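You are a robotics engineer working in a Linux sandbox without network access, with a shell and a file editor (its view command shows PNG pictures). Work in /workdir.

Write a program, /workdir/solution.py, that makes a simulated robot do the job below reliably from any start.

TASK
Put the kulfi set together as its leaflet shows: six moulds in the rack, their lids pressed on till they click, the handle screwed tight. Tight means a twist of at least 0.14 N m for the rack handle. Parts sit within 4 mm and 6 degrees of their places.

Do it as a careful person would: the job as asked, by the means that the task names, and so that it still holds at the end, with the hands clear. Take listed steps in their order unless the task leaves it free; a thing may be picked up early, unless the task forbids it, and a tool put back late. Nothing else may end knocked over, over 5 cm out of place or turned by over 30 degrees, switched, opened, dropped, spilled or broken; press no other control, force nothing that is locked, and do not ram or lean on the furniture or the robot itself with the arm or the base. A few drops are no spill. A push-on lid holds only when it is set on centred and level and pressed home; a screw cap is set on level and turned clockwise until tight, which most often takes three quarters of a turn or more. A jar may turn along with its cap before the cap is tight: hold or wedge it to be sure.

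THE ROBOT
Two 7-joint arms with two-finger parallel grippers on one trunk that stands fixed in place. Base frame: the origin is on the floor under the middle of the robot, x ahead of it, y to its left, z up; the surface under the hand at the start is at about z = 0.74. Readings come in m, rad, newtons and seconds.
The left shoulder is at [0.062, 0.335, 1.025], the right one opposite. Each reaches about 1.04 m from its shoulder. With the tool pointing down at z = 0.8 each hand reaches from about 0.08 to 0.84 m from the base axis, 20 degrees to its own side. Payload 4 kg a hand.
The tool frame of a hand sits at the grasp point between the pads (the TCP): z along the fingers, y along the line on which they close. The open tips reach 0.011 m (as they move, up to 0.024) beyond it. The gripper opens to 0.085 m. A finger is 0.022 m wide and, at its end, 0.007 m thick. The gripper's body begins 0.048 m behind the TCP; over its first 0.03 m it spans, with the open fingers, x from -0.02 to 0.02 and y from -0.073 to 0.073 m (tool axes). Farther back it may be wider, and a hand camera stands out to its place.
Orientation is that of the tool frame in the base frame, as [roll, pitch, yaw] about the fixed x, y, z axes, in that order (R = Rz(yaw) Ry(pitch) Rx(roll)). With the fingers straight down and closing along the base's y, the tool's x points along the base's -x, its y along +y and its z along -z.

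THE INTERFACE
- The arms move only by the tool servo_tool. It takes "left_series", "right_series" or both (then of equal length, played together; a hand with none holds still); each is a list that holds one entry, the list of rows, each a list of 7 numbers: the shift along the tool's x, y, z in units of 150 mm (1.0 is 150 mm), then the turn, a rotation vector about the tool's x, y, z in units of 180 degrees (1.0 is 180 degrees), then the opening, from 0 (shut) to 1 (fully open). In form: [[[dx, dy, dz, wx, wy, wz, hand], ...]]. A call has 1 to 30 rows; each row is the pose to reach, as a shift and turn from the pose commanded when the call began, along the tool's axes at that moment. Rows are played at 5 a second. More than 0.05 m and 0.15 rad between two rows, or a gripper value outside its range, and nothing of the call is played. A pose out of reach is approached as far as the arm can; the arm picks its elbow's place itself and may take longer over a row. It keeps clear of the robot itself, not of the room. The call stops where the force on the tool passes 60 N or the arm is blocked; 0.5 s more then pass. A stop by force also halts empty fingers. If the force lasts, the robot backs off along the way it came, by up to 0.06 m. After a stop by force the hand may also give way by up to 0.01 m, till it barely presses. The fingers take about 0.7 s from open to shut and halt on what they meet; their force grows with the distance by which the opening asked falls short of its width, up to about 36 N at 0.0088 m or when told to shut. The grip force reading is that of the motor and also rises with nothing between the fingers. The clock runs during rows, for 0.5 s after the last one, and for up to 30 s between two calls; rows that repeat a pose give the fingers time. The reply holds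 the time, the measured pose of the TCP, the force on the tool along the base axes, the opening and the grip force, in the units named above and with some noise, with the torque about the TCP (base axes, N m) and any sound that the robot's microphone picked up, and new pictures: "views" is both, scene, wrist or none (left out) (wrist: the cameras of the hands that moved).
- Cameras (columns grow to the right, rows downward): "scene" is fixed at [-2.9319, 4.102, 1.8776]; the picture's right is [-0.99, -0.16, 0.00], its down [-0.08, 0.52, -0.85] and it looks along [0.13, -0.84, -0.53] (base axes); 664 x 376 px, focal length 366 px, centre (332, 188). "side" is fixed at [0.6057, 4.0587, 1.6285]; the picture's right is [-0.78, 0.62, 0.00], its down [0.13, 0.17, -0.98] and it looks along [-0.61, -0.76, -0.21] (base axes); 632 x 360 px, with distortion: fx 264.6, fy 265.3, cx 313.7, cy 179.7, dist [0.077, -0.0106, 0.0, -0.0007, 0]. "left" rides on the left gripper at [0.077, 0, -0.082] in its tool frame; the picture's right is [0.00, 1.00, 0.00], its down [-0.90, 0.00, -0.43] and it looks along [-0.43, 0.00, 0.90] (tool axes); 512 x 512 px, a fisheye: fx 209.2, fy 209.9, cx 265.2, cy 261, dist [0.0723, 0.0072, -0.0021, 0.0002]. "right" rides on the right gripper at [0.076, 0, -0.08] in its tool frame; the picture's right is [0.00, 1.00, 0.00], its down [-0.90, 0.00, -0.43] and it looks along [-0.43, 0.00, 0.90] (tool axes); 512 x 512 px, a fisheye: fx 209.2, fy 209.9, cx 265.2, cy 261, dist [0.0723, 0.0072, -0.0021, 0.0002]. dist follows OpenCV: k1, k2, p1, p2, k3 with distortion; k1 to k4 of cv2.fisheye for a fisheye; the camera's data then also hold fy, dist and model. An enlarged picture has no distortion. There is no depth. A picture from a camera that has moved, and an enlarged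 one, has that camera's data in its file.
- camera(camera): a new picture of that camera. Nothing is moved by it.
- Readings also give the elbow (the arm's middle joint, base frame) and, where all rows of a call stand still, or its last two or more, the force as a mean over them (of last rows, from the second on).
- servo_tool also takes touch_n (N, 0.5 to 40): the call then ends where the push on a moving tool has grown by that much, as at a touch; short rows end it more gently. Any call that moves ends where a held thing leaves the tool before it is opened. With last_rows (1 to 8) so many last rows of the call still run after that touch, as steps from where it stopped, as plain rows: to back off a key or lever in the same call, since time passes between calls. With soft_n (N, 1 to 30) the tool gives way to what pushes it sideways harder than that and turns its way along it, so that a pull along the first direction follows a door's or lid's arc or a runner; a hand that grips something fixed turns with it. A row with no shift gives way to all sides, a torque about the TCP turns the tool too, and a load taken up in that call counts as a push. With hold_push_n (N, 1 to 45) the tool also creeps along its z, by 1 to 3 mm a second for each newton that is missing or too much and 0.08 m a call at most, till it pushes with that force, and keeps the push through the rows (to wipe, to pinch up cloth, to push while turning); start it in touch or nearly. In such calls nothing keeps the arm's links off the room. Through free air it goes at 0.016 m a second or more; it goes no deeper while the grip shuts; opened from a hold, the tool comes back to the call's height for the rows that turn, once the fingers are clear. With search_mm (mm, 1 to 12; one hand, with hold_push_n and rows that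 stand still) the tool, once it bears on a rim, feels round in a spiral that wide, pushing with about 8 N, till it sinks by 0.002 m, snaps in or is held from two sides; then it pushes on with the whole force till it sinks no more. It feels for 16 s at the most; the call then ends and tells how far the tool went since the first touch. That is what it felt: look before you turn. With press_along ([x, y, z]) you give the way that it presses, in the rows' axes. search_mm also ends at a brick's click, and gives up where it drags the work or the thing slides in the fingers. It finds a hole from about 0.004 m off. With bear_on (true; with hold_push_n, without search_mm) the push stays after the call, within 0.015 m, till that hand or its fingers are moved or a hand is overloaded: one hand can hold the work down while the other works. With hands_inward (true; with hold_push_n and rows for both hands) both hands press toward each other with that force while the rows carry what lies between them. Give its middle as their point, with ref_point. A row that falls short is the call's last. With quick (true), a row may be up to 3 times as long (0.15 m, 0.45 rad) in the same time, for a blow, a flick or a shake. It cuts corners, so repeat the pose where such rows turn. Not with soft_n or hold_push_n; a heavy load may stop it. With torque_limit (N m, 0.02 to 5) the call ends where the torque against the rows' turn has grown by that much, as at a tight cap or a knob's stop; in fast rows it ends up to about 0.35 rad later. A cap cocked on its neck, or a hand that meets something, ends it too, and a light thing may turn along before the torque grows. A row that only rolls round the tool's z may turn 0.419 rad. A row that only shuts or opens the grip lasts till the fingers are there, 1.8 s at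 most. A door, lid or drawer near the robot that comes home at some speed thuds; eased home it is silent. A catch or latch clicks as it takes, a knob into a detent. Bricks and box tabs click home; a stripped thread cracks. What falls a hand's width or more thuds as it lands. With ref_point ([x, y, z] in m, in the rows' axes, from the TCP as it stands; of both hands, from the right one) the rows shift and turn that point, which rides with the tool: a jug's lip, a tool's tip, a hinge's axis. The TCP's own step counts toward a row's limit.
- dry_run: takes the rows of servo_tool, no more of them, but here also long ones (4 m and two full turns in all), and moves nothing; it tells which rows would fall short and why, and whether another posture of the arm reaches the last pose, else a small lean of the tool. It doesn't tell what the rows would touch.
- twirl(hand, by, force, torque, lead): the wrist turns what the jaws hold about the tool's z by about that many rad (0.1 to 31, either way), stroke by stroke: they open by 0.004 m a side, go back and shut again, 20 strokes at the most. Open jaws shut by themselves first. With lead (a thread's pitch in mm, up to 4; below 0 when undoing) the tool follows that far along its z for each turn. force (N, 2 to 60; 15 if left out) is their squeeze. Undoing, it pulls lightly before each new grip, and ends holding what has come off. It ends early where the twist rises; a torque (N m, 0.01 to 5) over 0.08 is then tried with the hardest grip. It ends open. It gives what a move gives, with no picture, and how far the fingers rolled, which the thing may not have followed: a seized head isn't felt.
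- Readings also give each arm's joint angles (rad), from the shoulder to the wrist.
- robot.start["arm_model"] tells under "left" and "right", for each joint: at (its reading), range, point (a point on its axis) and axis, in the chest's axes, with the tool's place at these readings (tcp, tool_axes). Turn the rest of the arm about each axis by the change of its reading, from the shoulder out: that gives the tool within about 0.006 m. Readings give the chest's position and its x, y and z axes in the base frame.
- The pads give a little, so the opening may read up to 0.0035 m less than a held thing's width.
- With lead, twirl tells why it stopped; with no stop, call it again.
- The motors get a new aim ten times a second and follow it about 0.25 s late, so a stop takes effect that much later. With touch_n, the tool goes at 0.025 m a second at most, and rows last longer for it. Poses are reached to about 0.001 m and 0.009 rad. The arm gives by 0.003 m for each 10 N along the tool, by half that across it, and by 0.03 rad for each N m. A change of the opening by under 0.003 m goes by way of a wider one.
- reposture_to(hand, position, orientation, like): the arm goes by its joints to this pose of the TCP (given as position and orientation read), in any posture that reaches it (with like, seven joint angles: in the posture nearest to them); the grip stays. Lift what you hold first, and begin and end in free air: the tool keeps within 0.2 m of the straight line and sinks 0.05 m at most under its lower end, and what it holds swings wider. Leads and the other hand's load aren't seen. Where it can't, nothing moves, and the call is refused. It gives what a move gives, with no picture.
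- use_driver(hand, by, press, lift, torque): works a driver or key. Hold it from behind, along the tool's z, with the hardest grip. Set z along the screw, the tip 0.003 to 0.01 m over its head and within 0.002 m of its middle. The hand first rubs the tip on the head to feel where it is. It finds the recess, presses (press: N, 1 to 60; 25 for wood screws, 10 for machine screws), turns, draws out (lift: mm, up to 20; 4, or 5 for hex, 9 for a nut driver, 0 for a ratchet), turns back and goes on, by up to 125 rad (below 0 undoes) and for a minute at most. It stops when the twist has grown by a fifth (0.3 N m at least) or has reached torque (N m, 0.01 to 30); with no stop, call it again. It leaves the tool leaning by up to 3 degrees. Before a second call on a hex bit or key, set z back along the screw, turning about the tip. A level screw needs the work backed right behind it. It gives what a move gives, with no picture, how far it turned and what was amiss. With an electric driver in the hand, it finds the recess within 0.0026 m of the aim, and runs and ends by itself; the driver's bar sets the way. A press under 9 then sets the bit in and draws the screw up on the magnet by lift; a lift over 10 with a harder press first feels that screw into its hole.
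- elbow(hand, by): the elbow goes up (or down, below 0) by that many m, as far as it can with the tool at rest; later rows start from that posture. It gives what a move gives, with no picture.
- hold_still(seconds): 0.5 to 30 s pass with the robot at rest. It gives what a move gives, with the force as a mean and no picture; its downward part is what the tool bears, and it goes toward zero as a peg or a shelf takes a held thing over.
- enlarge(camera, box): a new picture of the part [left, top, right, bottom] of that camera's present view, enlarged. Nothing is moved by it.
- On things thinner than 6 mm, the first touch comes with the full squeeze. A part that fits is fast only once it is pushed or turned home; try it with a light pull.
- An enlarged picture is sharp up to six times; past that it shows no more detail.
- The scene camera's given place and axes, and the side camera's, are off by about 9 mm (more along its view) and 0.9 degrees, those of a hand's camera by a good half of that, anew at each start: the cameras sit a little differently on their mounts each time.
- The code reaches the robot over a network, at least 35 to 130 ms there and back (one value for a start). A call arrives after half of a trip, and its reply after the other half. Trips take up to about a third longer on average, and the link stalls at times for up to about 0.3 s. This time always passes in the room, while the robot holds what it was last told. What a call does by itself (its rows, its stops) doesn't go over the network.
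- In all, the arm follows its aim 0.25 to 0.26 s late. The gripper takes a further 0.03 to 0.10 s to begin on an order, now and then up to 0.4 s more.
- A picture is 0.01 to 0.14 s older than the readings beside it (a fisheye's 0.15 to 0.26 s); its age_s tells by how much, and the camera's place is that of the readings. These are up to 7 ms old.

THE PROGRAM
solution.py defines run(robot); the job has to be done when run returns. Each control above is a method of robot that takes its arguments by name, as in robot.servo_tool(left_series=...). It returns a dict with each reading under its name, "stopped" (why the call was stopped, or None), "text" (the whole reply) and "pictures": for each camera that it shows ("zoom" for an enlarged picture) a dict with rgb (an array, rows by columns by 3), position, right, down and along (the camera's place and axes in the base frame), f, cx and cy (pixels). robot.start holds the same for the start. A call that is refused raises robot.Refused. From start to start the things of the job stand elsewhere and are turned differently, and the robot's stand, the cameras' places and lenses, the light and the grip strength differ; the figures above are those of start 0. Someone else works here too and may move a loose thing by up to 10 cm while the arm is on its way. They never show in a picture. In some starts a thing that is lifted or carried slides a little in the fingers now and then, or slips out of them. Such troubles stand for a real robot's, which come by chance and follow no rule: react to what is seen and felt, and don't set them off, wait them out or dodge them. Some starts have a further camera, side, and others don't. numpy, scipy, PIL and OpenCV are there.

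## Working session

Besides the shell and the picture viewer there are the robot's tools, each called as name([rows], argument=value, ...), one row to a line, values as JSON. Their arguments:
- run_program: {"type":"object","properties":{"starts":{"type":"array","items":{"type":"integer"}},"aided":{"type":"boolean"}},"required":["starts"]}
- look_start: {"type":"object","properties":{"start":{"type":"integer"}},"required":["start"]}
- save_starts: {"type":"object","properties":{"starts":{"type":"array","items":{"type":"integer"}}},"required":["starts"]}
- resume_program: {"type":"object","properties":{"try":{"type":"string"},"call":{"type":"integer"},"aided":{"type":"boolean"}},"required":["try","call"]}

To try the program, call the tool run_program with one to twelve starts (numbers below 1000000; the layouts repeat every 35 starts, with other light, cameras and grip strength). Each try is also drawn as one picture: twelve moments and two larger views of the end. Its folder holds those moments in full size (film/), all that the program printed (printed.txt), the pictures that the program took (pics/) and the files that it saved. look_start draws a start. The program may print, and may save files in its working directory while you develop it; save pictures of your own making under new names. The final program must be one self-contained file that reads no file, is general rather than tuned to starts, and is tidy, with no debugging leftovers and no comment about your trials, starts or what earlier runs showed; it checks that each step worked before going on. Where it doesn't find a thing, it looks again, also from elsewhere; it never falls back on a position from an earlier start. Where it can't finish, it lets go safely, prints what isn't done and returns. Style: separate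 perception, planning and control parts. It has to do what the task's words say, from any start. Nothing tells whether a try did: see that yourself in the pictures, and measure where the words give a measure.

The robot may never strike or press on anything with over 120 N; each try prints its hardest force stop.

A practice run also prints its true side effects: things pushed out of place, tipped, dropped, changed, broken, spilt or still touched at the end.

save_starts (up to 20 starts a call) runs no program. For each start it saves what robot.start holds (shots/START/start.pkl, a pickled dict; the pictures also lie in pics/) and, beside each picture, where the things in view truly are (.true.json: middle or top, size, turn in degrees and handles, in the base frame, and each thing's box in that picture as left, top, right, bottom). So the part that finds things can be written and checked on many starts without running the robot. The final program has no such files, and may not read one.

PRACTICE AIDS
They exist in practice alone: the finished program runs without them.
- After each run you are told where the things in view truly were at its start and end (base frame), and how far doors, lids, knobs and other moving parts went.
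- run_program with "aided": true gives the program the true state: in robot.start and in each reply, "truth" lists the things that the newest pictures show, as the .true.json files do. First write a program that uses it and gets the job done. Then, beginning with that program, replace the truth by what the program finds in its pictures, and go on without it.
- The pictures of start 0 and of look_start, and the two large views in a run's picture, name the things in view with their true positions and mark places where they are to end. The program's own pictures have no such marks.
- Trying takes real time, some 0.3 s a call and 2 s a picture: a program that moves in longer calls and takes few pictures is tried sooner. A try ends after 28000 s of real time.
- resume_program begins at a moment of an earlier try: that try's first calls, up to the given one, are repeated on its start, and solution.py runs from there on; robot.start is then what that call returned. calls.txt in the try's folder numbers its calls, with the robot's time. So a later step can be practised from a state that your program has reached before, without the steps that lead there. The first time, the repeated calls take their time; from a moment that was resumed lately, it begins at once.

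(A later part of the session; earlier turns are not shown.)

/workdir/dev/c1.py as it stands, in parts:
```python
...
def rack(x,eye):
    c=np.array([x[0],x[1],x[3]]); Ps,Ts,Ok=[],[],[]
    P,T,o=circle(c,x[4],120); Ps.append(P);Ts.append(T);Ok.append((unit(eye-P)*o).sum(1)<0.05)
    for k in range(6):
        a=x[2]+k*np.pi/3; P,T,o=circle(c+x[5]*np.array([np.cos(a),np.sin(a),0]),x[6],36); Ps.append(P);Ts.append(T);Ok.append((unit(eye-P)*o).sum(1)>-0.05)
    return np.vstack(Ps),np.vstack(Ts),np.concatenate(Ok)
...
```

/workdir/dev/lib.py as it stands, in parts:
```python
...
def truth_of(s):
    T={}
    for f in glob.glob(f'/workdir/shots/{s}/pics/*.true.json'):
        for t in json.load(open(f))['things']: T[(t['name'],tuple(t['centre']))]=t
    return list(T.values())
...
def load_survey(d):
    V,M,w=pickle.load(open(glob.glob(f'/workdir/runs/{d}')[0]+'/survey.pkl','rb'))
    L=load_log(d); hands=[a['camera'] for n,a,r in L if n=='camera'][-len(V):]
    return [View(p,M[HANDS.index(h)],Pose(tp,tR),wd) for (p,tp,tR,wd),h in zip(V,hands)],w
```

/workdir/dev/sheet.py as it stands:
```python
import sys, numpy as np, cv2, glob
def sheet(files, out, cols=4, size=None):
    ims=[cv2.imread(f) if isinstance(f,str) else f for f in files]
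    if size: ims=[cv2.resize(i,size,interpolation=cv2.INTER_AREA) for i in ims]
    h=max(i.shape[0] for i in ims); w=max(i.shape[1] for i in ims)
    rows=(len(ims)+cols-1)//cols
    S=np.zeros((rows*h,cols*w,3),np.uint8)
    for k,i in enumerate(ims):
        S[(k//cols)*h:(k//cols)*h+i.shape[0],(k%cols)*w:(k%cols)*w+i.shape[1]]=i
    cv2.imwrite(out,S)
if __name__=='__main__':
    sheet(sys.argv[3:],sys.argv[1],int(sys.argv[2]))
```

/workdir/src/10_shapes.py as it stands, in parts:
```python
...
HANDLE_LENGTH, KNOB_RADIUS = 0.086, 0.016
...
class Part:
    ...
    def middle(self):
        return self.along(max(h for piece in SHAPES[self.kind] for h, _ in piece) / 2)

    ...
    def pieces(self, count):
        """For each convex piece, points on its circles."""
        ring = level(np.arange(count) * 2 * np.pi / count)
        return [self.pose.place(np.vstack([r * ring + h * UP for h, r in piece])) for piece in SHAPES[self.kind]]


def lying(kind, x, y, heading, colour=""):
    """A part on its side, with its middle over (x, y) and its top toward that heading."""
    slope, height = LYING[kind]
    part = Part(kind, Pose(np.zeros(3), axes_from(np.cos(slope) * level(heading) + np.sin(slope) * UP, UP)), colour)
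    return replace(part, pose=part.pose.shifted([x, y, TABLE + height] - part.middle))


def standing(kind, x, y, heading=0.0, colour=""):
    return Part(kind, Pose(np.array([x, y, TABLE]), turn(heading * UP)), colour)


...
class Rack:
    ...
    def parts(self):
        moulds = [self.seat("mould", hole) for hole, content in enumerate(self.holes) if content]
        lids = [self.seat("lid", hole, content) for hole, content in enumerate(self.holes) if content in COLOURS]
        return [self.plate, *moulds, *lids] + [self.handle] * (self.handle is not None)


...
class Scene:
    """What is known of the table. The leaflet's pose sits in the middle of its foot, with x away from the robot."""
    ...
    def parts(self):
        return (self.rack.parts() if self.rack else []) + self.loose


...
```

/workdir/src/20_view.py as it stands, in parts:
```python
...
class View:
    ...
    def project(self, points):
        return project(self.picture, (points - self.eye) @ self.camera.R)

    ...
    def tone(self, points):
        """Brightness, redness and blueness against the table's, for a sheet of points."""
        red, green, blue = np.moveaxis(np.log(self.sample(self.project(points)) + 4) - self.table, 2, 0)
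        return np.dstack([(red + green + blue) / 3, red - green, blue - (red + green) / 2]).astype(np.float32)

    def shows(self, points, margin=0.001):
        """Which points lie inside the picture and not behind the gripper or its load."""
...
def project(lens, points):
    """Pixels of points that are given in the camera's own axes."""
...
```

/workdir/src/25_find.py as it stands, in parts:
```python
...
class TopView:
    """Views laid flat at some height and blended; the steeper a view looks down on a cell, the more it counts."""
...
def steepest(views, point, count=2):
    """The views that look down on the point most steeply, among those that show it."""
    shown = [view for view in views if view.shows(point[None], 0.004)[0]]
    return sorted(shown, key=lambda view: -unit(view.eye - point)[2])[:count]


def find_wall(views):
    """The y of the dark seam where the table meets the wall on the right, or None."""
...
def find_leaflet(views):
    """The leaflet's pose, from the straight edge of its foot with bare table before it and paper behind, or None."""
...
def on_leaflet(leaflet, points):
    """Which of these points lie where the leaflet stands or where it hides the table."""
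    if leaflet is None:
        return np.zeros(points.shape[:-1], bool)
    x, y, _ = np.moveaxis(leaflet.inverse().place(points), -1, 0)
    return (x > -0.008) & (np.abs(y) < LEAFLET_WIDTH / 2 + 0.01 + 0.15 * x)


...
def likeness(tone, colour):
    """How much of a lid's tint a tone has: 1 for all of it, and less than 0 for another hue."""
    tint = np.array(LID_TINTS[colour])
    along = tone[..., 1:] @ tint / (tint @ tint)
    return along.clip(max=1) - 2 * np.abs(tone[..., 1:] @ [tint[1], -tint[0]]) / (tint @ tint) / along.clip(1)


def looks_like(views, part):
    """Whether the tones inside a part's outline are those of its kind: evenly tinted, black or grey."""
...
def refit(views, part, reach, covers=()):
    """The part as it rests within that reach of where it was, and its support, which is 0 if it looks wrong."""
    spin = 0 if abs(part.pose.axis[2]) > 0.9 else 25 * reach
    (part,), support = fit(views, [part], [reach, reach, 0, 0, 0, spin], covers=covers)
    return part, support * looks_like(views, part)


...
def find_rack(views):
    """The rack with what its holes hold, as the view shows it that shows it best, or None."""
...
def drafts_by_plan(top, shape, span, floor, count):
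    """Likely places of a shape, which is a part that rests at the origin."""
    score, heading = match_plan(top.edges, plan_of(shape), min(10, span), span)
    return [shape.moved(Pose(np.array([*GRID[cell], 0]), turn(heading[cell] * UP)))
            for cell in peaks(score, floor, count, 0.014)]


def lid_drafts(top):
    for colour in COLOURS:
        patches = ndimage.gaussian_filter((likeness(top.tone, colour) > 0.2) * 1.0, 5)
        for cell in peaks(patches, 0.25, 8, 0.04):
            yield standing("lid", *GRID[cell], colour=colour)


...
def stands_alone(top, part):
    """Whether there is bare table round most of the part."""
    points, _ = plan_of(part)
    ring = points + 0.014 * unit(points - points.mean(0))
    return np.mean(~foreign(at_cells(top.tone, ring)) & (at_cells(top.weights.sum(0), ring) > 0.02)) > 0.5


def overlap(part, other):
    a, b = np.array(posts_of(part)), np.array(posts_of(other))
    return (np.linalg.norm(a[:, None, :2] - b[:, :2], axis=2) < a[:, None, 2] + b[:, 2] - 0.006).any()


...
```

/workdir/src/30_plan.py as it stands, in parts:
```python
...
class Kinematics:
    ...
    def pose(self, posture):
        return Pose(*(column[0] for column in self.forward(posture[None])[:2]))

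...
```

```bash
cd /workdir && cat src/40_arm.py src/50_job.py dev/wrap.py dev/lib.py dev/fake.py dev/v2.py
```

```text
# ======================================================================================
# Control
# ======================================================================================

class Mishap(Exception):
    """A step didn't go as planned."""


class Arm:
    """One arm with its readings, its camera and its load, a part given in the tool frame."""

    def __init__(self, robot, hand):
        self.robot, self.hand = robot, hand
        self.kinematics = Kinematics(robot.start["arm_model"][hand], np.array(robot.start["chest position"]))
        self.mount, self.load, self.opening = np.zeros(6), None, 1.0
        self.read(robot.start)
        self.lens = robot.start["pictures"][hand]
        self.first_view = View(self.lens, self.mount, self.tool, self.width)
        self.camera, self.table = self.tool.inverse() @ self.first_view.camera, self.first_view.table

    def read(self, reply):
        def reading(name):
            return np.array(reply[f"{self.hand}_{name}"])

        self.tool = Pose(reading("position"), Rotation.from_euler("xyz", reading("orientation")).as_matrix())
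        self.posture, self.width = reading("joint angles"), float(reading("grip_width"))
        self.force, self.torque = reading("wrist_force"), reading("wrist_torque")

    def call(self, control, **arguments):
        try:
            reply = getattr(self.robot, control)(**arguments)
        except self.robot.Refused as refusal:
            raise Mishap(f"{control} was refused: {refusal}") from None
        if f"{self.hand}_position" in reply:
            self.read(reply)
        if self.load and self.width < 0.6 * GRASPS[self.load.kind].width:
            lost, self.load = self.load, None
            raise Mishap(f"the {lost.name} slipped out of the {self.hand} hand")
        return reply

    def play(self, poses, **options):
        """Moves the tool through these poses, five of them a second."""
        steps = [self.tool.inverse() @ pose for pose in poses]
        rows = [[*map(float, step.p / 0.15), *map(float, Rotation.from_matrix(step.R).as_rotvec() / np.pi), self.opening]
                for step in steps]
        return self.call("servo_tool", **{f"{self.hand}_series": [rows]}, views="none", **options)

    def glide(self, goal, step=0.025, **options):
        """Moves the tool straight to the goal and lets it come to rest."""
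        count = min(29, int(max(np.linalg.norm(goal.p - self.tool.p) / step, self.tool.angle_to(goal) / 0.12)) + 1)
        return self.play([self.tool.toward(goal, k / count) for k in [*range(1, count + 1), count]], **options)

    def reach(self, goal):
        """Glides to a goal that should be free."""
        if self.glide(goal, touch_n=7)["stopped"] and np.linalg.norm(goal.p - self.tool.p) > 0.002:
            raise Mishap(f"the {self.hand} hand met something on its way")

    def set_fingers(self, width):
        self.opening = float(min(1, width / 0.085))
        return self.play([self.tool] * 2)

    def swing(self, posture):
        """Moves the joints straight to a posture."""
        pose = self.kinematics.pose(posture)
        reply = self.call("reposture_to", hand=self.hand, position=pose.p.tolist(),
                          orientation=Rotation.from_matrix(pose.R).as_euler("xyz").tolist(), like=posture.tolist())
        if reply["stopped"] or np.linalg.norm(pose.p - self.tool.p) > 0.02:
            raise Mishap(f"the {self.hand} arm was stopped on its way: {reply['stopped']}")

    def look(self, target=None, radius=None):
        """A new view: the whole picture, or an enlargement of what lies within that radius of the target."""
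        if target is None:
            picture = self.call("camera", camera=self.hand)["pictures"][self.hand]
        else:
            local = (self.tool @ self.camera).inverse().place(target)
            half = np.clip(self.lens["f"] * np.arctan(radius / np.linalg.norm(local)), 40, 150)
            middle = project(self.lens, local).clip(half, self.lens["rgb"].shape[0] - 1 - half)
            box = [int(edge) for edge in (*(middle - half), *(middle + half))]
            picture = self.call("enlarge", camera=self.hand, box=box)["pictures"]["zoom"]
        return View(picture, self.mount, self.tool, self.width, self.table if target is not None else None)


PARKED = {"right": np.array([0, -0.15, 0, 1.9, 0, 1.3, 0]), "left": np.array([0.3, -0.15, 0, 1.9, 0, 1.3, 0])}
SURVEY_SPOTS = {"right": [(0.44, -0.36), (0.76, -0.36), (0.76, -0.12)],
                "left": [(0.44, -0.12), (0.42, 0.12), (0.74, 0.12)]}


class Job:
    """The two arms, what they know of the scene, and the steps of the leaflet."""

    def __init__(self, robot):
        self.arms = [Arm(robot, hand) for hand in HANDS]
        self.scene = Scene()
        self.random = np.random.default_rng(0)

    # ------------------------------------------------------------ getting about

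    def other(self, arm):
        return self.arms[1 - self.arms.index(arm)]

    def planner(self, arm, width=None, load=None, without=None, alone=False):
        """A planner for the arm; alone, it takes the other arm to be parked."""
        other = self.other(arm)
        balls = other.kinematics.envelope((PARKED[other.hand] if alone else other.posture)[None])
        return Planner(arm.kinematics, arm.posture, Space(self.scene, balls, without),
                       arm.width if width is None else width, load or arm.load)

    def travel(self, arm, posture):
        planner = self.planner(arm)
        above = planner.raised(arm.tool)
        if above.p[2] > arm.tool.p[2] + 0.01:
            arm.glide(above)
        route = self.planner(arm).route(posture, self.random)
        if route is None:
            raise Mishap(f"the {arm.hand} arm has no free way")
        for leg in route:
            arm.swing(leg)

    def park(self, arm):
        if np.abs(arm.posture - PARKED[arm.hand]).max() > 0.1:
            self.travel(arm, PARKED[arm.hand])

    def go(self, arm, approach):
        """Brings the arm to the approach's hover, with the other arm out of its way."""
        if approach is None:
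            raise Mishap(f"the {arm.hand} arm can't get where it is needed")
        self.park(self.other(arm))
        self.travel(arm, approach.posture)
        arm.call("hold_still", seconds=0.5)

    # ------------------------------------------------------------ looking

    def overview(self):
        """Whole pictures from above all parts of the table."""
        views = []
        for arm in sorted(self.arms, key=lambda arm: -np.abs(arm.posture - PARKED[arm.hand]).max()):
            for x, y in SURVEY_SPOTS[arm.hand]:
                goals = viewpoints(np.array([x, y, TABLE]), 0.31, slant_cost=8)
                approach = self.planner(arm, alone=True).best(goals)
                if approach:
                    self.go(arm, approach)
                    views.append(arm.look())
        return views

    def calibrate(self, arm):
        """Measures how the arm's camera sits on its mount, from several views of the bare rack."""
        middle = self.scene.rack.plate.along(PLATE_HEIGHT)
        views = []
        for approach in varied_approaches(self.planner(arm, alone=True), middle, 4):
            self.go(arm, approach)
            views.append(arm.look(middle, 0.115))
        mount, plate, support = calibrate(views, self.scene.rack.plate)
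        print(arm.hand, mount * 1000, plate.pose.p, support)
        if support > 0.5:
            arm.mount, self.scene.rack = mount, Rack(plate)


def run(robot):
    job = Job(robot)
    views = [arm.first_view for arm in job.arms]
    job.scene.wall = find_wall(views)
    plate = find_plate(views) or find_plate(job.overview())
    job.scene.rack = Rack(plate)
    for arm in job.arms:
        job.calibrate(arm)
    views = job.overview()
    import pickle
    pickle.dump((views and [(v.picture, v.tool.p, v.tool.R, v.width) for v in views], [a.mount for a in job.arms], job.scene.wall), open('survey.pkl', 'wb'))


# ---- development only
_run = run
def run(robot):
    import pickle, time
    np.set_printoptions(precision=4, suppress=True, linewidth=170)
    log = []
    def pack(r):
        r = dict(r)
        if r.get('pictures'):
            r['pictures'] = {k: dict(p, rgb=cv2.imencode('.png', p['rgb'])[1].tobytes()) for k, p in r['pictures'].items() if k not in ('scene', 'side')}
        return r
    class Proxy:
        start, Refused = robot.start, robot.Refused
        def __getattr__(self, name):
            def call(**a):
                try: r = getattr(robot, name)(**a)
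                except robot.Refused as e:
                    log.append((name, a, str(e))); raise
                log.append((name, a, pack(r))); return r
            return call
    log.append(('start', {}, pack(robot.start)))
    t0 = time.time(); c0 = time.process_time()
    try: _run(Proxy())
    finally:
        pickle.dump(log, open('log.pkl', 'wb')); print('real %.0f s, cpu %.0f s' % (time.time() - t0, time.process_time() - c0))
import glob,pickle,sys,json,time,os
import numpy as np
np.set_printoptions(precision=4,suppress=True,linewidth=170)
sys.path.insert(0,'/workdir/dev')
from sheet import sheet
for _f in sorted(glob.glob('/workdir/src/*.py')):
    exec(compile(open(_f).read(),_f,'exec'))
def mkview(r,hand,mount=np.zeros(6),key=None):
    pics=r['pictures']; pic=pics[key] if key else pics.get('zoom') or pics[hand]
    return View(pic,np.asarray(mount),Pose(np.array(r[hand+'_position']),Rotation.from_euler('xyz',r[hand+'_orientation']).as_matrix()),r[hand+'_grip_width'])
def draw(v,P,col=(0,0,255),im=None,k=1,text=None):
    if im is None: im=cv2.resize(v.picture['rgb'][...,::-1],None,fx=k,fy=k,interpolation=cv2.INTER_CUBIC).copy()
    for u in (v.project(P)+.5)*k-.5:
        if np.all(np.abs(u)<5000): cv2.circle(im,(int(u[0]*16),int(u[1]*16)),12,col,-1,cv2.LINE_AA,4)
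    if text: cv2.putText(im,text,(4,16),0,0.55,(0,255,255),1,cv2.LINE_AA)
    return im
def truth_of(s):
    T={}
    for f in glob.glob(f'/workdir/shots/{s}/pics/*.true.json'):
        for t in json.load(open(f))['things']: T[(t['name'],tuple(t['centre']))]=t
    return list(T.values())
def start_views(s):
    st=pickle.load(open(f'/workdir/shots/{s}/start.pkl','rb')); return [mkview(st,h) for h in HANDS]
def load_log(d):
    import glob
    d=d if os.path.isdir(d) else glob.glob(f'/workdir/runs/{d}')[0]
    L=pickle.load(open(d+'/log.pkl','rb'))
    for n,a,r in L:
        if isinstance(r,dict):
            for p in (r.get('pictures') or {}).values(): p['rgb']=cv2.imdecode(np.frombuffer(p['rgb'],np.uint8),1)
    return L
def load_survey(d):
    V,M,w=pickle.load(open(glob.glob(f'/workdir/runs/{d}')[0]+'/survey.pkl','rb'))
    L=load_log(d); hands=[a['camera'] for n,a,r in L if n=='camera'][-len(V):]
    return [View(p,M[HANDS.index(h)],Pose(tp,tR),wd) for (p,tp,tR,wd),h in zip(V,hands)],w
"""kinematic stand-in for planning tests"""
from lib import *
class Fake:
    class Refused(Exception): pass
    def __init__(s,n):
        s.start=pickle.load(open(f'/workdir/shots/{n}/start.pkl','rb')); s.r={k:v for k,v in s.start.items() if k!='pictures'}; s.r['stopped']=None; s.r['text']=''
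        s.K={h:Kinematics(s.start['arm_model'][h],np.array(s.start['chest position'])) for h in HANDS}; s.t=0; s.n=0
    def setq(s,h,q):
        P=s.K[h].pose(q); s.r[h+'_joint angles']=q; s.r[h+'_position']=P.p; s.r[h+'_orientation']=Rotation.from_matrix(P.R).as_euler('xyz')
    def reposture_to(s,hand,position,orientation,like):
        s.t+=1+2.9*np.abs(np.array(like)-s.r[hand+'_joint angles']).max(); s.n+=1; s.setq(hand,np.array(like)); return dict(s.r)
    def hold_still(s,seconds): s.t+=seconds; return dict(s.r)
    def servo_tool(s,views=None,left_series=None,right_series=None,**k):
        for h,ser in (('left',left_series),('right',right_series)):
            if not ser: continue
            q=np.array(s.r[h+'_joint angles']); P=s.K[h].pose(q); assert len(ser[0])<=30
            for row in ser[0]:
                row=np.array(row); q,m=s.K[h].settle(q[None],P@Pose(row[:3]*.15,turn(row[3:6]*np.pi))); q=q[0]
                if m[0]>2e-3 or s.K[h].slack(q)<0.02: print('   !! short',h,m,s.K[h].slack(q))
            s.setq(h,q); s.r[h+'_grip_width']=max(row[6]*0.085,getattr(s,'thing',0) if row[6]==0 else 0); s.t+=.5+.2*len(ser[0]); s.n+=1
        return dict(s.r)
    def camera(s,camera): return dict(s.r,pictures=s.start['pictures'])
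    def enlarge(s,camera,box): return dict(s.r,pictures={'zoom':s.start['pictures'][camera]})
from lib import *
ims=[]
for s in map(int,sys.argv[1:]):
    V,w=load_survey(f'01[23]_start{s}'); T=truth_of(s); t=time.time()
    sc=Scene(wall=find_wall(V),leaflet=find_leaflet(V),rack=find_rack(V)); t1=time.time()
    sc.loose=find_loose(V,sc,[]); t2=time.time(); sc.clutter=find_clutter(V,sc)
    out=[]
    for p in sc.parts():
        out.append('%s%.1f'%(p.kind[0],1000*min(np.linalg.norm(p.middle-t['centre']) if p.kind in t['name'].split()[-1] and p.colour in t['name'] else 9 for t in T)))
    print(s,sc.leaflet.p[:2],'%.1f %.1f %.1f'%(t1-t,t2-t1,time.time()-t2),missing(sc,[]),' '.join(out),len(sc.clutter))
    L,rg,by=np.moveaxis(TopView(V,0.012).tone,2,0)
    im=(np.exp(np.dstack([L+by*2/3,L-by/3-rg/2,L-by/3+rg/2]))*150).clip(0,255).astype(np.uint8)
    for c in sc.clutter: cv2.circle(im,tuple(int(v) for v in ((c[:2]-GRID[0,0])/CELL)[::-1]),1,(0,0,255),-1)
    ims.append(im[::-1,::-1])
cv2.imwrite('dev/a.png',cv2.resize(np.vstack([np.hstack(ims[:3]),np.hstack(ims[3:6])]),None,fx=.7,fy=.7,interpolation=cv2.INTER_AREA))
```

```bash
cd /workdir && cat > dev/v4.py <<'EOF'
from lib import *
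for s in map(int,sys.argv[1:]):
    V,w=load_survey(f'01[23]_start{s}'); T=truth_of(s)
    sc=Scene(wall=find_wall(V),leaflet=find_leaflet(V),rack=find_rack(V))
    low, high = TopView(V, 0.012), TopView(V, HANDLE_LENGTH - 0.004)
    drafts = [*lid_drafts(low), *drafts_by_plan(high, standing("handle", 0, 0), 1, 0.1, 40),
              *drafts_by_plan(low, lying("handle", 0, 0, 0), 360, 0.3, 10),
              *drafts_by_plan(low, lying("mould", 0, 0, 0), 360, 0.22, 60)]
    print('start',s,'rack',sc.rack.plate.pose.p, [ (t['name'],t['centre']) for t in T if 'rack' == t['name'].split()[-1]])
    rows=[]
    for d in drafts:
        seen=steepest(V,d.middle)
        err=min(np.linalg.norm(d.middle-t['centre']) if d.kind in t['name'].split()[-1] and d.colour in t['name'] else 9 for t in T)
        flags=(bool(seen),not on_leaflet(sc.leaflet,d.middle),not overlap(d,sc.rack.plate),stands_alone(low,d),bool(seen) and looks_like(seen,d))
        if err<0.012 or all(flags):
            p,sup=refit(seen,d,0.005,sc.rack.parts()) if seen else (d,0)
            e2=min(np.linalg.norm(p.middle-t['centre']) if d.kind in t['name'].split()[-1] and d.colour in t['name'] else 9 for t in T)
            print('  %-11s %s err %.1f -> %.1f'%(d.name,d.middle[:2].round(3),err*1000,e2*1000),''.join('.' if f else 'X' for f in flags),'%.2f'%sup)
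EOF
python dev/v4.py 8 10 12 19; python dev/v2.py 1 3 8 10 12 19
```

```text
   rack quality 0.58 ('', '', '', '', '', '')
start 8 rack [ 0.4298 -0.1632  0.74  ] [('kulfi rack', [0.43, -0.163, 0.773])]
  green lid   [ 0.564 -0.162] err 1.1 -> 1.0 ..... 0.73
  green lid   [0.362 0.068] err 0.5 -> 0.9 ..... 0.71
  yellow lid  [ 0.672 -0.454] err 2.1 -> 1.4 ..... 0.69
  yellow lid  [0.778 0.112] err 3.2 -> 2.3 ..... 0.80
  pink lid    [ 0.638 -0.382] err 1.1 -> 0.7 ..... 0.66
  pink lid    [ 0.82 -0.09] err 1.1 -> 2.5 ..... 0.70
  handle      [0.724 0.184] err 313.2 -> 313.7 ..... 0.24
  handle      [ 0.75  -0.128] err 1.0 -> 1.3 ..... 0.76
  handle      [ 0.67  -0.012] err 141.5 -> 139.1 ..... 0.00
  handle      [0.57  0.064] err 263.9 -> 263.2 ..... 0.18
  mould       [ 0.518 -0.354] err 4.2 -> 1.7 ..... 0.65
  mould       [ 0.51  -0.368] err 15.6 -> 21.8 ..... 0.44
  mould       [ 0.5   -0.004] err 3.2 -> 2.1 ..... 0.61
  mould       [ 0.638 -0.286] err 1.4 -> 1.4 ..... 0.70
  mould       [ 0.49  -0.006] err 11.0 -> 11.7 ..... 0.43
  mould       [0.6   0.026] err 2.8 -> 3.4 ..... 0.65
  mould       [0.932 0.4  ] err 497.3 -> 503.5 ..... 0.53
  mould       [ 0.738 -0.24 ] err 10.0 -> 5.2 ..... 0.45
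  mould       [ 0.644 -0.09 ] err 2.2 -> 3.3 ..... 0.75
  mould       [0.946 0.402] err 508.1 -> 510.3 ..... 0.57
  mould       [0.928 0.43 ] err 517.6 -> 509.8 ..... 0.63
  mould       [0.918 0.4  ] err 488.1 -> 490.9 ..... 0.44
  mould       [0.96 0.46] err 561.1 -> 567.1 ..... 0.49
  mould       [0.574 0.29 ] err 263.5 -> 267.4 ..... 0.33
  mould       [0.904 0.4  ] err 479.2 -> 482.5 ..... 0.45
  mould       [0.884 0.426] err 487.8 -> 490.4 ..... 0.36
  mould       [1.006 0.398] err 547.8 -> 554.2 ..... 0.50
  mould       [0.94  0.442] err 534.5 -> 532.4 ..... 0.44
  mould       [0.712 0.448] err 434.2 -> 428.1 ..... 0.40
  mould       [0.556 0.304] err 279.8 -> 282.8 ..... 0.28
  mould       [0.998 0.462] err 587.5 -> 582.1 ..... 0.47
  mould       [0.578 0.254] err 227.3 -> 227.6 ..... 0.33
  mould       [ 0.852 -0.106] err 166.0 -> 166.4 ..... 0.37
  mould       [0.994 0.452] err 577.4 -> 574.2 ..... 0.49
  mould       [0.684 0.432] err 412.2 -> 413.2 ..... 0.50
  mould       [ 0.204 -0.396] err 319.4 -> 321.4 ..... 0.39
  mould       [0.664 0.332] err 310.3 -> 315.8 ..... 0.44
  mould       [1.004 0.444] err 578.5 -> 582.2 ..... 0.45
  mould       [ 0.408 -0.258] err 150.2 -> 149.0 ..... 0.36
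  mould       [0.996 0.478] err 598.1 -> 604.1 ..... 0.63
  mould       [0.696 0.344] err 329.7 -> 335.0 ..... 0.31
  mould       [0.546 0.298] err 275.7 -> 276.1 ..... 0.31
  mould       [ 0.852 -0.082] err 184.8 -> 181.9 ..... 0.39
  mould       [0.204 0.06 ] err 304.5 -> 306.0 ..... 0.49
  mould       [0.678 0.316] err 297.9 -> 297.0 ..... 0.25
  mould       [0.746 0.314] err 320.2 -> 320.2 ..... 0.33
  mould       [0.91 0.45] err 522.4 -> 518.1 ..... 0.44
  mould       [0.872 0.44 ] err 492.6 -> 494.7 ..... 0.45
   rack quality 0.57 ('', '', '', '', '', '')
start 10 rack [ 0.719  -0.1224  0.74  ] [('kulfi rack', [0.719, -0.122, 0.773])]
  green lid   [ 0.506 -0.048] err 1.5 -> 0.9 ....X 0.00
  green lid   [0.54 0.04] err 2.3 -> 0.5 ..... 0.85
  yellow lid  [ 0.892 -0.408] err 3.2 -> 1.9 ..... 0.81
  yellow lid  [0.536 0.144] err 2.3 -> 0.6 ..... 0.84
  pink lid    [0.642 0.184] err 1.5 -> 0.5 ..... 0.76
  pink lid    [ 0.564 -0.424] err 3.0 -> 1.0 ..... 0.77
  handle      [0.798 0.224] err 392.6 -> 391.3 ..... 0.26
  handle      [ 0.86  -0.164] err 2.0 -> 1.4 ..... 0.84
  handle      [0.328 0.09 ] err 587.7 -> 589.5 ..... 0.18
  mould       [ 0.512 -0.262] err 12.2 -> 9.1 ..... 0.58
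  mould       [ 0.738 -0.298] err 3.6 -> 0.9 ..... 0.71
  mould       [0.796 0.078] err 3.2 -> 1.5 ..... 0.67
  mould       [ 0.272 -0.058] err 314.1 -> 313.4 ..... 0.46
  mould       [ 0.648 -0.294] err 2.2 -> 0.8 ..... 0.58
  mould       [ 0.642 -0.306] err 12.2 -> 10.5 ..... 0.47
  mould       [0.636 0.074] err 2.8 -> 0.5 ..... 0.77
  mould       [0.624 0.074] err 14.1 -> 12.0 ..... 0.38
  mould       [0.64 0.45] err 378.0 -> 379.0 ..... 0.43
  mould       [0.7   0.044] err 1.4 -> 0.8 ..... 0.69
  mould       [1.018 0.446] err 427.4 -> 431.3 ..... 0.57
  mould       [ 0.304 -0.38 ] err 250.2 -> 248.1 ..... 0.43
  mould       [ 0.97 -0.32] err 230.3 -> 238.6 ..... 0.39
  mould       [0.688 0.46 ] err 391.2 -> 393.3 ..... 0.37
  mould       [0.85  0.366] err 291.5 -> 292.5 ..... 0.26
  mould       [ 0.528 -0.254] err 9.2 -> 12.5 ..... 0.39
  mould       [ 0.33  -0.438] err 265.2 -> 265.6 ..... 0.34
  mould       [0.886 0.36 ] err 294.2 -> 295.1 ..... 0.45
  mould       [ 0.304 -0.112] err 256.6 -> 257.6 ..... 0.37
  mould       [ 0.546 -0.47 ] err 202.2 -> 202.4 ..... 0.36
  mould       [0.766 0.374] err 296.8 -> 292.1 ..... 0.27
  mould       [ 0.36  -0.478] err 276.3 -> 274.5 ..... 0.34
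  mould       [ 0.304 -0.336] err 230.8 -> 233.5 ..... 0.45
  mould       [ 0.27  -0.228] err 250.2 -> 253.2 ..... 0.31
  mould       [0.644 0.086] err 15.2 -> 20.7 ..... 0.31
  mould       [ 0.908 -0.114] err 221.7 -> 225.3 ..... 0.40
  mould       [0.652 0.36 ] err 288.3 -> 285.4 ..... 0.37
  mould       [0.676 0.336] err 266.7 -> 264.7 ..... 0.23
  mould       [0.982 0.478] err 439.0 -> 443.0 ..... 0.47
  mould       [0.602 0.342] err 272.4 -> 268.4 ..... 0.18
  mould       [ 0.272 -0.088] err 296.5 -> 299.3 ..... 0.41
  mould       [ 0.204 -0.354] err 331.1 -> 333.6 ..... 0.40
   rack quality 0.6 ('', '', '', '', '', '')
start 12 rack [ 0.6206 -0.2427  0.74  ] [('kulfi rack', [0.621, -0.242, 0.773])]
  green lid   [ 0.55  -0.536] err 2.9 -> 0.9 ..... 0.84
  green lid   [0.352 0.114] err 1.5 -> 0.7 ..... 0.85
  yellow lid  [ 0.82  -0.402] err 1.1 -> 1.3 ..... 0.79
  yellow lid  [0.704 0.08 ] err 2.3 -> 0.7 ..... 0.78
  pink lid    [ 0.376 -0.15 ] err 1.1 -> 1.1 ..... 0.66
  pink lid    [ 0.762 -0.512] err 1.5 -> 2.4 ..... 0.68
  handle      [ 0.486 -0.196] err 1.0 -> 0.3 ..... 0.83
  handle      [0.722 0.146] err 416.3 -> 415.2 ..... 0.39
  mould       [ 0.606 -0.414] err 4.5 -> 0.8 ..... 0.69
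  mould       [ 0.492 -0.426] err 5.7 -> 0.3 ..... 0.66
  mould       [ 0.512 -0.052] err 1.4 -> 0.5 ..... 0.81
  mould       [ 0.708 -0.414] err 7.6 -> 10.0 ..... 0.55
  mould       [ 0.706 -0.422] err 14.2 -> 12.7 ..... 0.47
  mould       [ 0.596 -0.422] err 17.2 -> 20.2 ..... 0.37
  mould       [ 0.796 -0.162] err 1.4 -> 0.7 ..... 0.74
  mould       [ 0.48  -0.436] err 17.1 -> 19.0 ..... 0.45
  mould       [ 0.722 -0.414] err 7.6 -> 8.2 ..... 0.38
  mould       [0.98 0.42] err 571.1 -> 571.4 ..... 0.46
  mould       [ 0.5   -0.048] err 13.3 -> 7.7 ..... 0.49
  mould       [ 0.62  -0.022] err 3.6 -> 0.7 ..... 0.71
  mould       [0.998 0.432] err 591.8 -> 594.1 ..... 0.63
  mould       [0.93  0.356] err 489.9 -> 491.6 ..... 0.56
  mould       [0.936 0.386] err 517.2 -> 517.3 ..... 0.60
  mould       [1.002 0.356] err 538.1 -> 545.5 ..... 0.49
  mould       [0.952 0.356] err 504.0 -> 507.2 ..... 0.53
  mould       [0.912 0.354] err 477.2 -> 479.6 ..... 0.48
  mould       [0.912 0.366] err 486.8 -> 489.4 ..... 0.57
  mould       [0.708 0.398] err 431.7 -> 430.2 ..... 0.34
  mould       [0.868 0.46 ] err 543.8 -> 544.6 ..... 0.51
  mould       [0.682 0.38 ] err 409.4 -> 410.8 ..... 0.42
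  mould       [0.888 0.382] err 486.2 -> 491.6 ..... 0.42
  mould       [1.002 0.4  ] err 570.1 -> 571.3 ..... 0.33
  mould       [0.692 0.308] err 340.3 -> 345.0 ..... 0.33
  mould       [0.7  0.36] err 392.8 -> 391.6 ..... 0.34
  mould       [ 0.622 -0.338] err 75.0 -> 78.9 ..... 0.00
  mould       [ 0.202 -0.292] err 324.8 -> 324.6 ..... 0.43
  mould       [0.694 0.298] err 330.9 -> 329.9 ..... 0.31
  mould       [0.904 0.394] err 505.1 -> 503.5 ..... 0.41
  mould       [ 0.202 -0.246] err 346.8 -> 349.4 ..... 0.42
  mould       [ 0.202 -0.218] err 353.0 -> 355.2 ..... 0.34
  mould       [ 0.202 -0.334] err 309.3 -> 309.5 ..... 0.37
  mould       [1.034 0.388] err 583.4 -> 579.8 ..... 0.39
  mould       [ 0.202 -0.118] err 318.1 -> 320.0 ..... 0.35
  mould       [0.702 0.416] err 448.2 -> 455.3 ..... 0.38
  mould       [ 0.202 -0.342] err 306.9 -> 306.5 ..... 0.43
  mould       [ 0.202 -0.138] err 322.9 -> 324.1 ..... 0.35
  mould       [ 0.202 -0.258] err 340.6 -> 341.4 ..... 0.43
   rack quality 0.54 ('', '', '', '', '', '')
start 19 rack [ 0.7516 -0.1152  0.74  ] [('kulfi rack', [0.751, -0.116, 0.773])]
  green lid   [ 0.532 -0.194] err 1.1 -> 0.7 ..... 0.88
  green lid   [0.66 0.14] err 0.5 -> 0.8 ..... 0.79
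  yellow lid  [ 0.666 -0.396] err 2.3 -> 0.7 ..... 0.81
  yellow lid  [0.568 0.168] err 3.6 -> 1.1 ....X 0.00
  pink lid    [ 0.578 -0.428] err 3.0 -> 1.9 ..... 0.74
  handle      [0.802 0.136] err 311.4 -> 312.0 ..... 0.25
  handle      [0.8   0.224] err 360.1 -> 358.4 ..... 0.29
  handle      [ 0.53  -0.012] err 2.0 -> 1.3 ..... 0.87
  handle      [0.542 0.1  ] err 112.9 -> 110.2 ..... 0.00
  mould       [0.58 0.07] err 1.4 -> 1.4 ..... 0.79
  mould       [ 0.268 -0.068] err 341.7 -> 345.8 ..... 0.46
  mould       [0.748 0.1  ] err 4.5 -> 0.4 ..... 0.71
  mould       [ 0.616 -0.242] err 2.2 -> 0.5 ..... 0.76
  mould       [ 0.758 -0.316] err 13.6 -> 17.0 ..... 0.40
  mould       [0.57  0.066] err 11.4 -> 12.5 ..... 0.57
  mould       [ 0.758 -0.302] err 4.1 -> 0.8 ..... 0.74
  mould       [0.678 0.042] err 2.0 -> 0.9 ..... 0.77
  mould       [ 0.688 -0.288] err 2.2 -> 0.2 ..... 0.78
  mould       [ 0.686 -0.3  ] err 13.6 -> 15.4 ..... 0.43
  mould       [0.64  0.448] err 363.7 -> 363.7 ..... 0.43
  mould       [1.024 0.45 ] err 441.7 -> 445.6 ..... 0.57
  mould       [0.704 0.48 ] err 381.0 -> 386.2 ..... 0.54
  mould       [1.014 0.468] err 450.1 -> 447.6 ..... 0.67
  mould       [0.886 0.36 ] err 290.7 -> 291.8 ..... 0.45
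  mould       [0.752 0.378] err 276.0 -> 276.9 ..... 0.35
  mould       [ 0.304 -0.382] err 344.2 -> 346.0 ..... 0.33
  mould       [0.604 0.34 ] err 272.0 -> 272.3 ..... 0.27
  mould       [ 0.946 -0.352] err 190.4 -> 186.6 ..... 0.34
  mould       [ 0.304 -0.408] err 355.6 -> 357.4 ..... 0.32
  mould       [ 0.302 -0.288] err 319.5 -> 320.2 ..... 0.38
  mould       [0.688 0.458] err 361.7 -> 362.9 ..... 0.40
  mould       [0.772 0.398] err 296.7 -> 302.1 ..... 0.25
  mould       [1.002 0.448] err 426.9 -> 429.5 ..... 0.55
  mould       [ 0.958 -0.358] err 203.6 -> 205.2 ..... 0.39
  mould       [0.552 0.06 ] err 30.4 -> 30.2 ..... 0.37
  mould       [ 0.36 -0.47] err 345.0 -> 345.0 ..... 0.30
  mould       [0.852 0.312] err 232.6 -> 233.7 ..... 0.20
  mould       [0.676 0.334] err 244.1 -> 243.5 ..... 0.25
  mould       [ 0.27  -0.232] err 348.1 -> 351.4 ..... 0.29
  mould       [ 0.302 -0.124] err 337.0 -> 337.9 ..... 0.36
  mould       [ 0.572 -0.47 ] err 217.7 -> 217.6 ..... 0.40
  mould       [ 0.302 -0.104] err 328.3 -> 329.3 ..... 0.41
  mould       [ 0.23  -0.288] err 390.8 -> 390.4 ..... 0.29
  mould       [ 0.27 -0.24] err 348.0 -> 351.3 ..... 0.31
  mould       [0.984 0.476] err 440.1 -> 439.3 ..... 0.37
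  mould       [0.654 0.358] err 274.1 -> 273.5 ..... 0.37
  mould       [ 0.302 -0.274] err 317.7 -> 318.4 ..... 0.44
   rack quality 0.69 ('', '', '', '', '', '')
1 [ 0.818 -0.21 ] 11.7 28.4 2.6 {} r1.4 l1.8 m1.2 l1.1 l0.9 l0.6 h0.6 m1.5 m1.2 m1.1 m1.1 l0.8 m0.4 l1.9 156
   rack quality 0.51 ('', '', '', '', '', '')
3 [ 0.852 -0.148] 12.4 25.3 1.7 {} r0.5 h0.4 l1.9 l0.5 m0.7 m0.5 l1.2 l2.5 m0.3 l1.5 m0.7 m0.7 l1.3 m2.4 86
   rack quality 0.58 ('', '', '', '', '', '')
8 [ 0.872 -0.204] 11.2 26.6 2.4 {} r0.3 l2.3 h1.3 m3.3 l1.0 l0.9 m1.4 l2.5 l1.4 l0.7 m3.4 m1.7 m509.8 m604.1 498
   rack quality 0.57 ('', '', '', '', '', '')
10 [ 0.932 -0.072] 12.5 26.7 2.0 {'green lid': 1} r0.4 l0.5 l0.6 h1.4 l1.9 l1.0 m0.5 l0.5 m0.9 m0.8 m1.5 m9.1 m0.8 74
   rack quality 0.6 ('', '', '', '', '', '')
12 [ 0.876 -0.21 ] 11.8 24.6 2.2 {} r0.8 l0.7 l0.9 h0.3 m0.5 l1.3 l0.7 m0.7 m0.7 m0.8 l2.4 l1.1 m0.3 m594.1 644
   rack quality 0.54 ('', '', '', '', '', '')
19 [ 0.906 -0.112] 12.8 25.0 1.8 {'yellow lid': 1, 'pink lid': 1} r1.0 l0.7 h1.3 l0.7 m1.4 l0.8 m0.2 m0.9 m0.5 m0.8 l1.9 m0.4 104
```

View /workdir/dev/a.png

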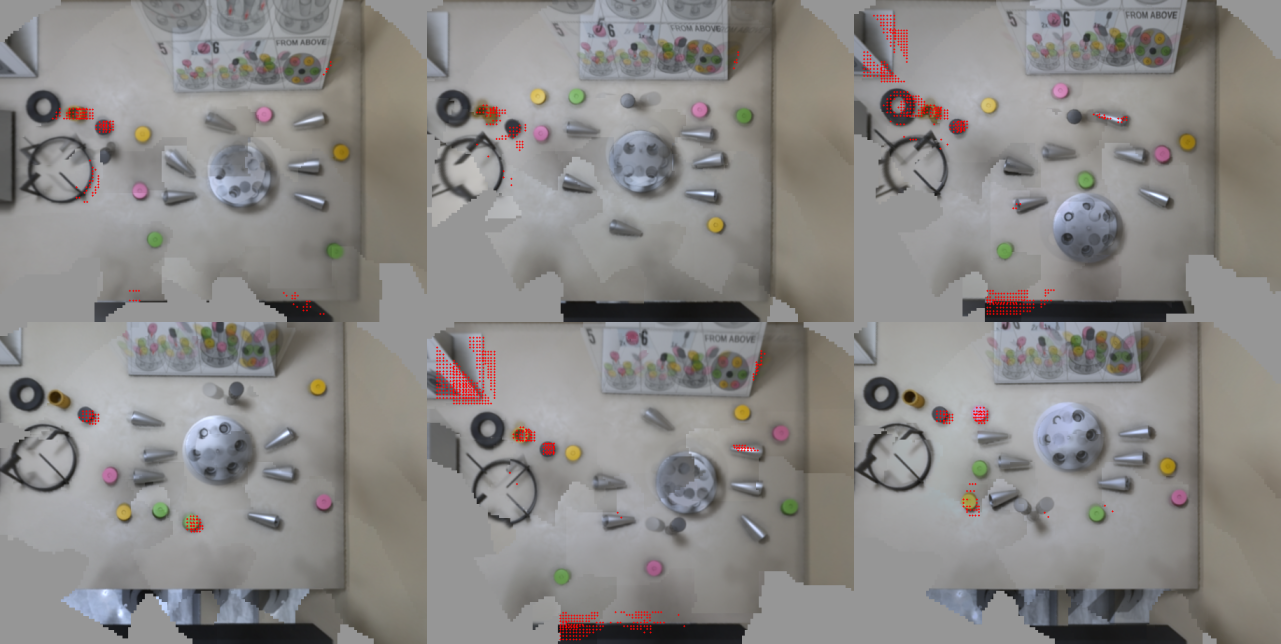

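```bash
cd /workdir && cat > dev/v5.py <<'EOF'
from lib import *
ims=[]
for s,kind,xy,col in [(10,'lid',(0.506,-0.048),'green'),(19,'lid',(0.568,0.168),'yellow'),(19,'lid',(0.80,0.14),'pink'),(10,'mould',(0.512,-0.262),''),(12,'mould',(0.708,-0.414),''),(8,'mould',(0.738,-0.24),'')]:
    V,w=load_survey(f'01[23]_start{s}'); T=truth_of(s)
    t=min(T,key=lambda t:np.linalg.norm(np.array(t['centre'][:2])-xy)); print(t)
    c=np.array(t['centre'])
    for v in steepest(V,c,2):
        u=v.project(c).astype(int); im=cv2.copyMakeBorder(v.picture['rgb'][...,::-1],50,50,50,50,0)[u[1]:u[1]+100,u[0]:u[0]+100]
        ims.append(cv2.resize(im,None,fx=3,fy=3,interpolation=cv2.INTER_CUBIC))
        if kind=='lid':
            part=standing('lid',*c[:2],colour=col)
            points = part.pieces(16)[0]; points = points.mean(0) + 0.55 * (points - points.mean(0))
            tones=v.tone(points[None])[0][v.shows(points)]
            if len(tones): print(len(tones),np.percentile(tones,[20,50,80],axis=0).round(2).tolist(),likeness(np.median(tones,0),col))
cv2.imwrite('dev/a.png',np.vstack([np.hstack(ims[i:i+4]) for i in (0,4,8)]))
EOF
python dev/v5.py
```

```text
{'name': 'green mould lid', 'centre': [0.507, -0.049, 0.747], 'size': [0.043, 0.043, 0.015], 'yaw': -132.0, 'tilt': 0, 'foot_top_z': [0.74, 0.755], 'box': [179, 181, 205, 208]}
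48 [[0.02, -0.31, -0.19], [0.07, -0.3, -0.14], [0.15, -0.27, -0.1]] 0.12724751227706876
48 [[-0.43, -0.41, -0.52], [-0.41, -0.4, -0.5], [-0.38, -0.4, -0.47]] 0.8657322058804238
{'name': 'yellow mould lid', 'centre': [0.565, 0.17, 0.747], 'size': [0.043, 0.043, 0.015], 'yaw': -60.0, 'tilt': 0, 'foot_top_z': [0.74, 0.755], 'box': [280, 221, 305, 247]}
48 [[0.07, -0.08, -0.19], [0.08, -0.08, -0.16], [0.11, -0.08, -0.09]] -0.055281806817985585
48 [[-0.58, 0.17, -1.67], [-0.53, 0.18, -1.61], [-0.48, 0.18, -1.51]] 0.9286652996594569
{'name': 'pink mould lid', 'centre': [0.819, 0.142, 0.747], 'size': [0.043, 0.043, 0.015], 'yaw': 155.0, 'tilt': 0, 'foot_top_z': [0.74, 0.755], 'box': [265, 329, 284, 346]}
48 [[0.22, 0.08, 0.18], [0.23, 0.11, 0.19], [0.25, 0.12, 0.19]] -0.3431338057480304
48 [[0.23, 0.3, 0.15], [0.24, 0.32, 0.16], [0.25, 0.33, 0.16]] 0.2817330552196535
{'name': 'kulfi mould', 'centre': [0.519, -0.252, 0.752], 'size': [0.035, 0.035, 0.086], 'yaw': -38.0, 'tilt': 83, 'foot_top_z': [0.726, 0.778], 'box': [78, 193, 122, 220]}
{'name': 'kulfi mould', 'centre': [0.715, -0.411, 0.752], 'size': [0.035, 0.035, 0.086], 'yaw': -28.0, 'tilt': 83, 'foot_top_z': [0.726, 0.778], 'box': [91, 275, 124, 290]}
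{'name': 'kulfi mould', 'centre': [0.744, -0.232, 0.752], 'size': [0.035, 0.035, 0.086], 'yaw': -39.0, 'tilt': 83, 'foot_top_z': [0.726, 0.778], 'box': [133, 305, 156, 320]}
```

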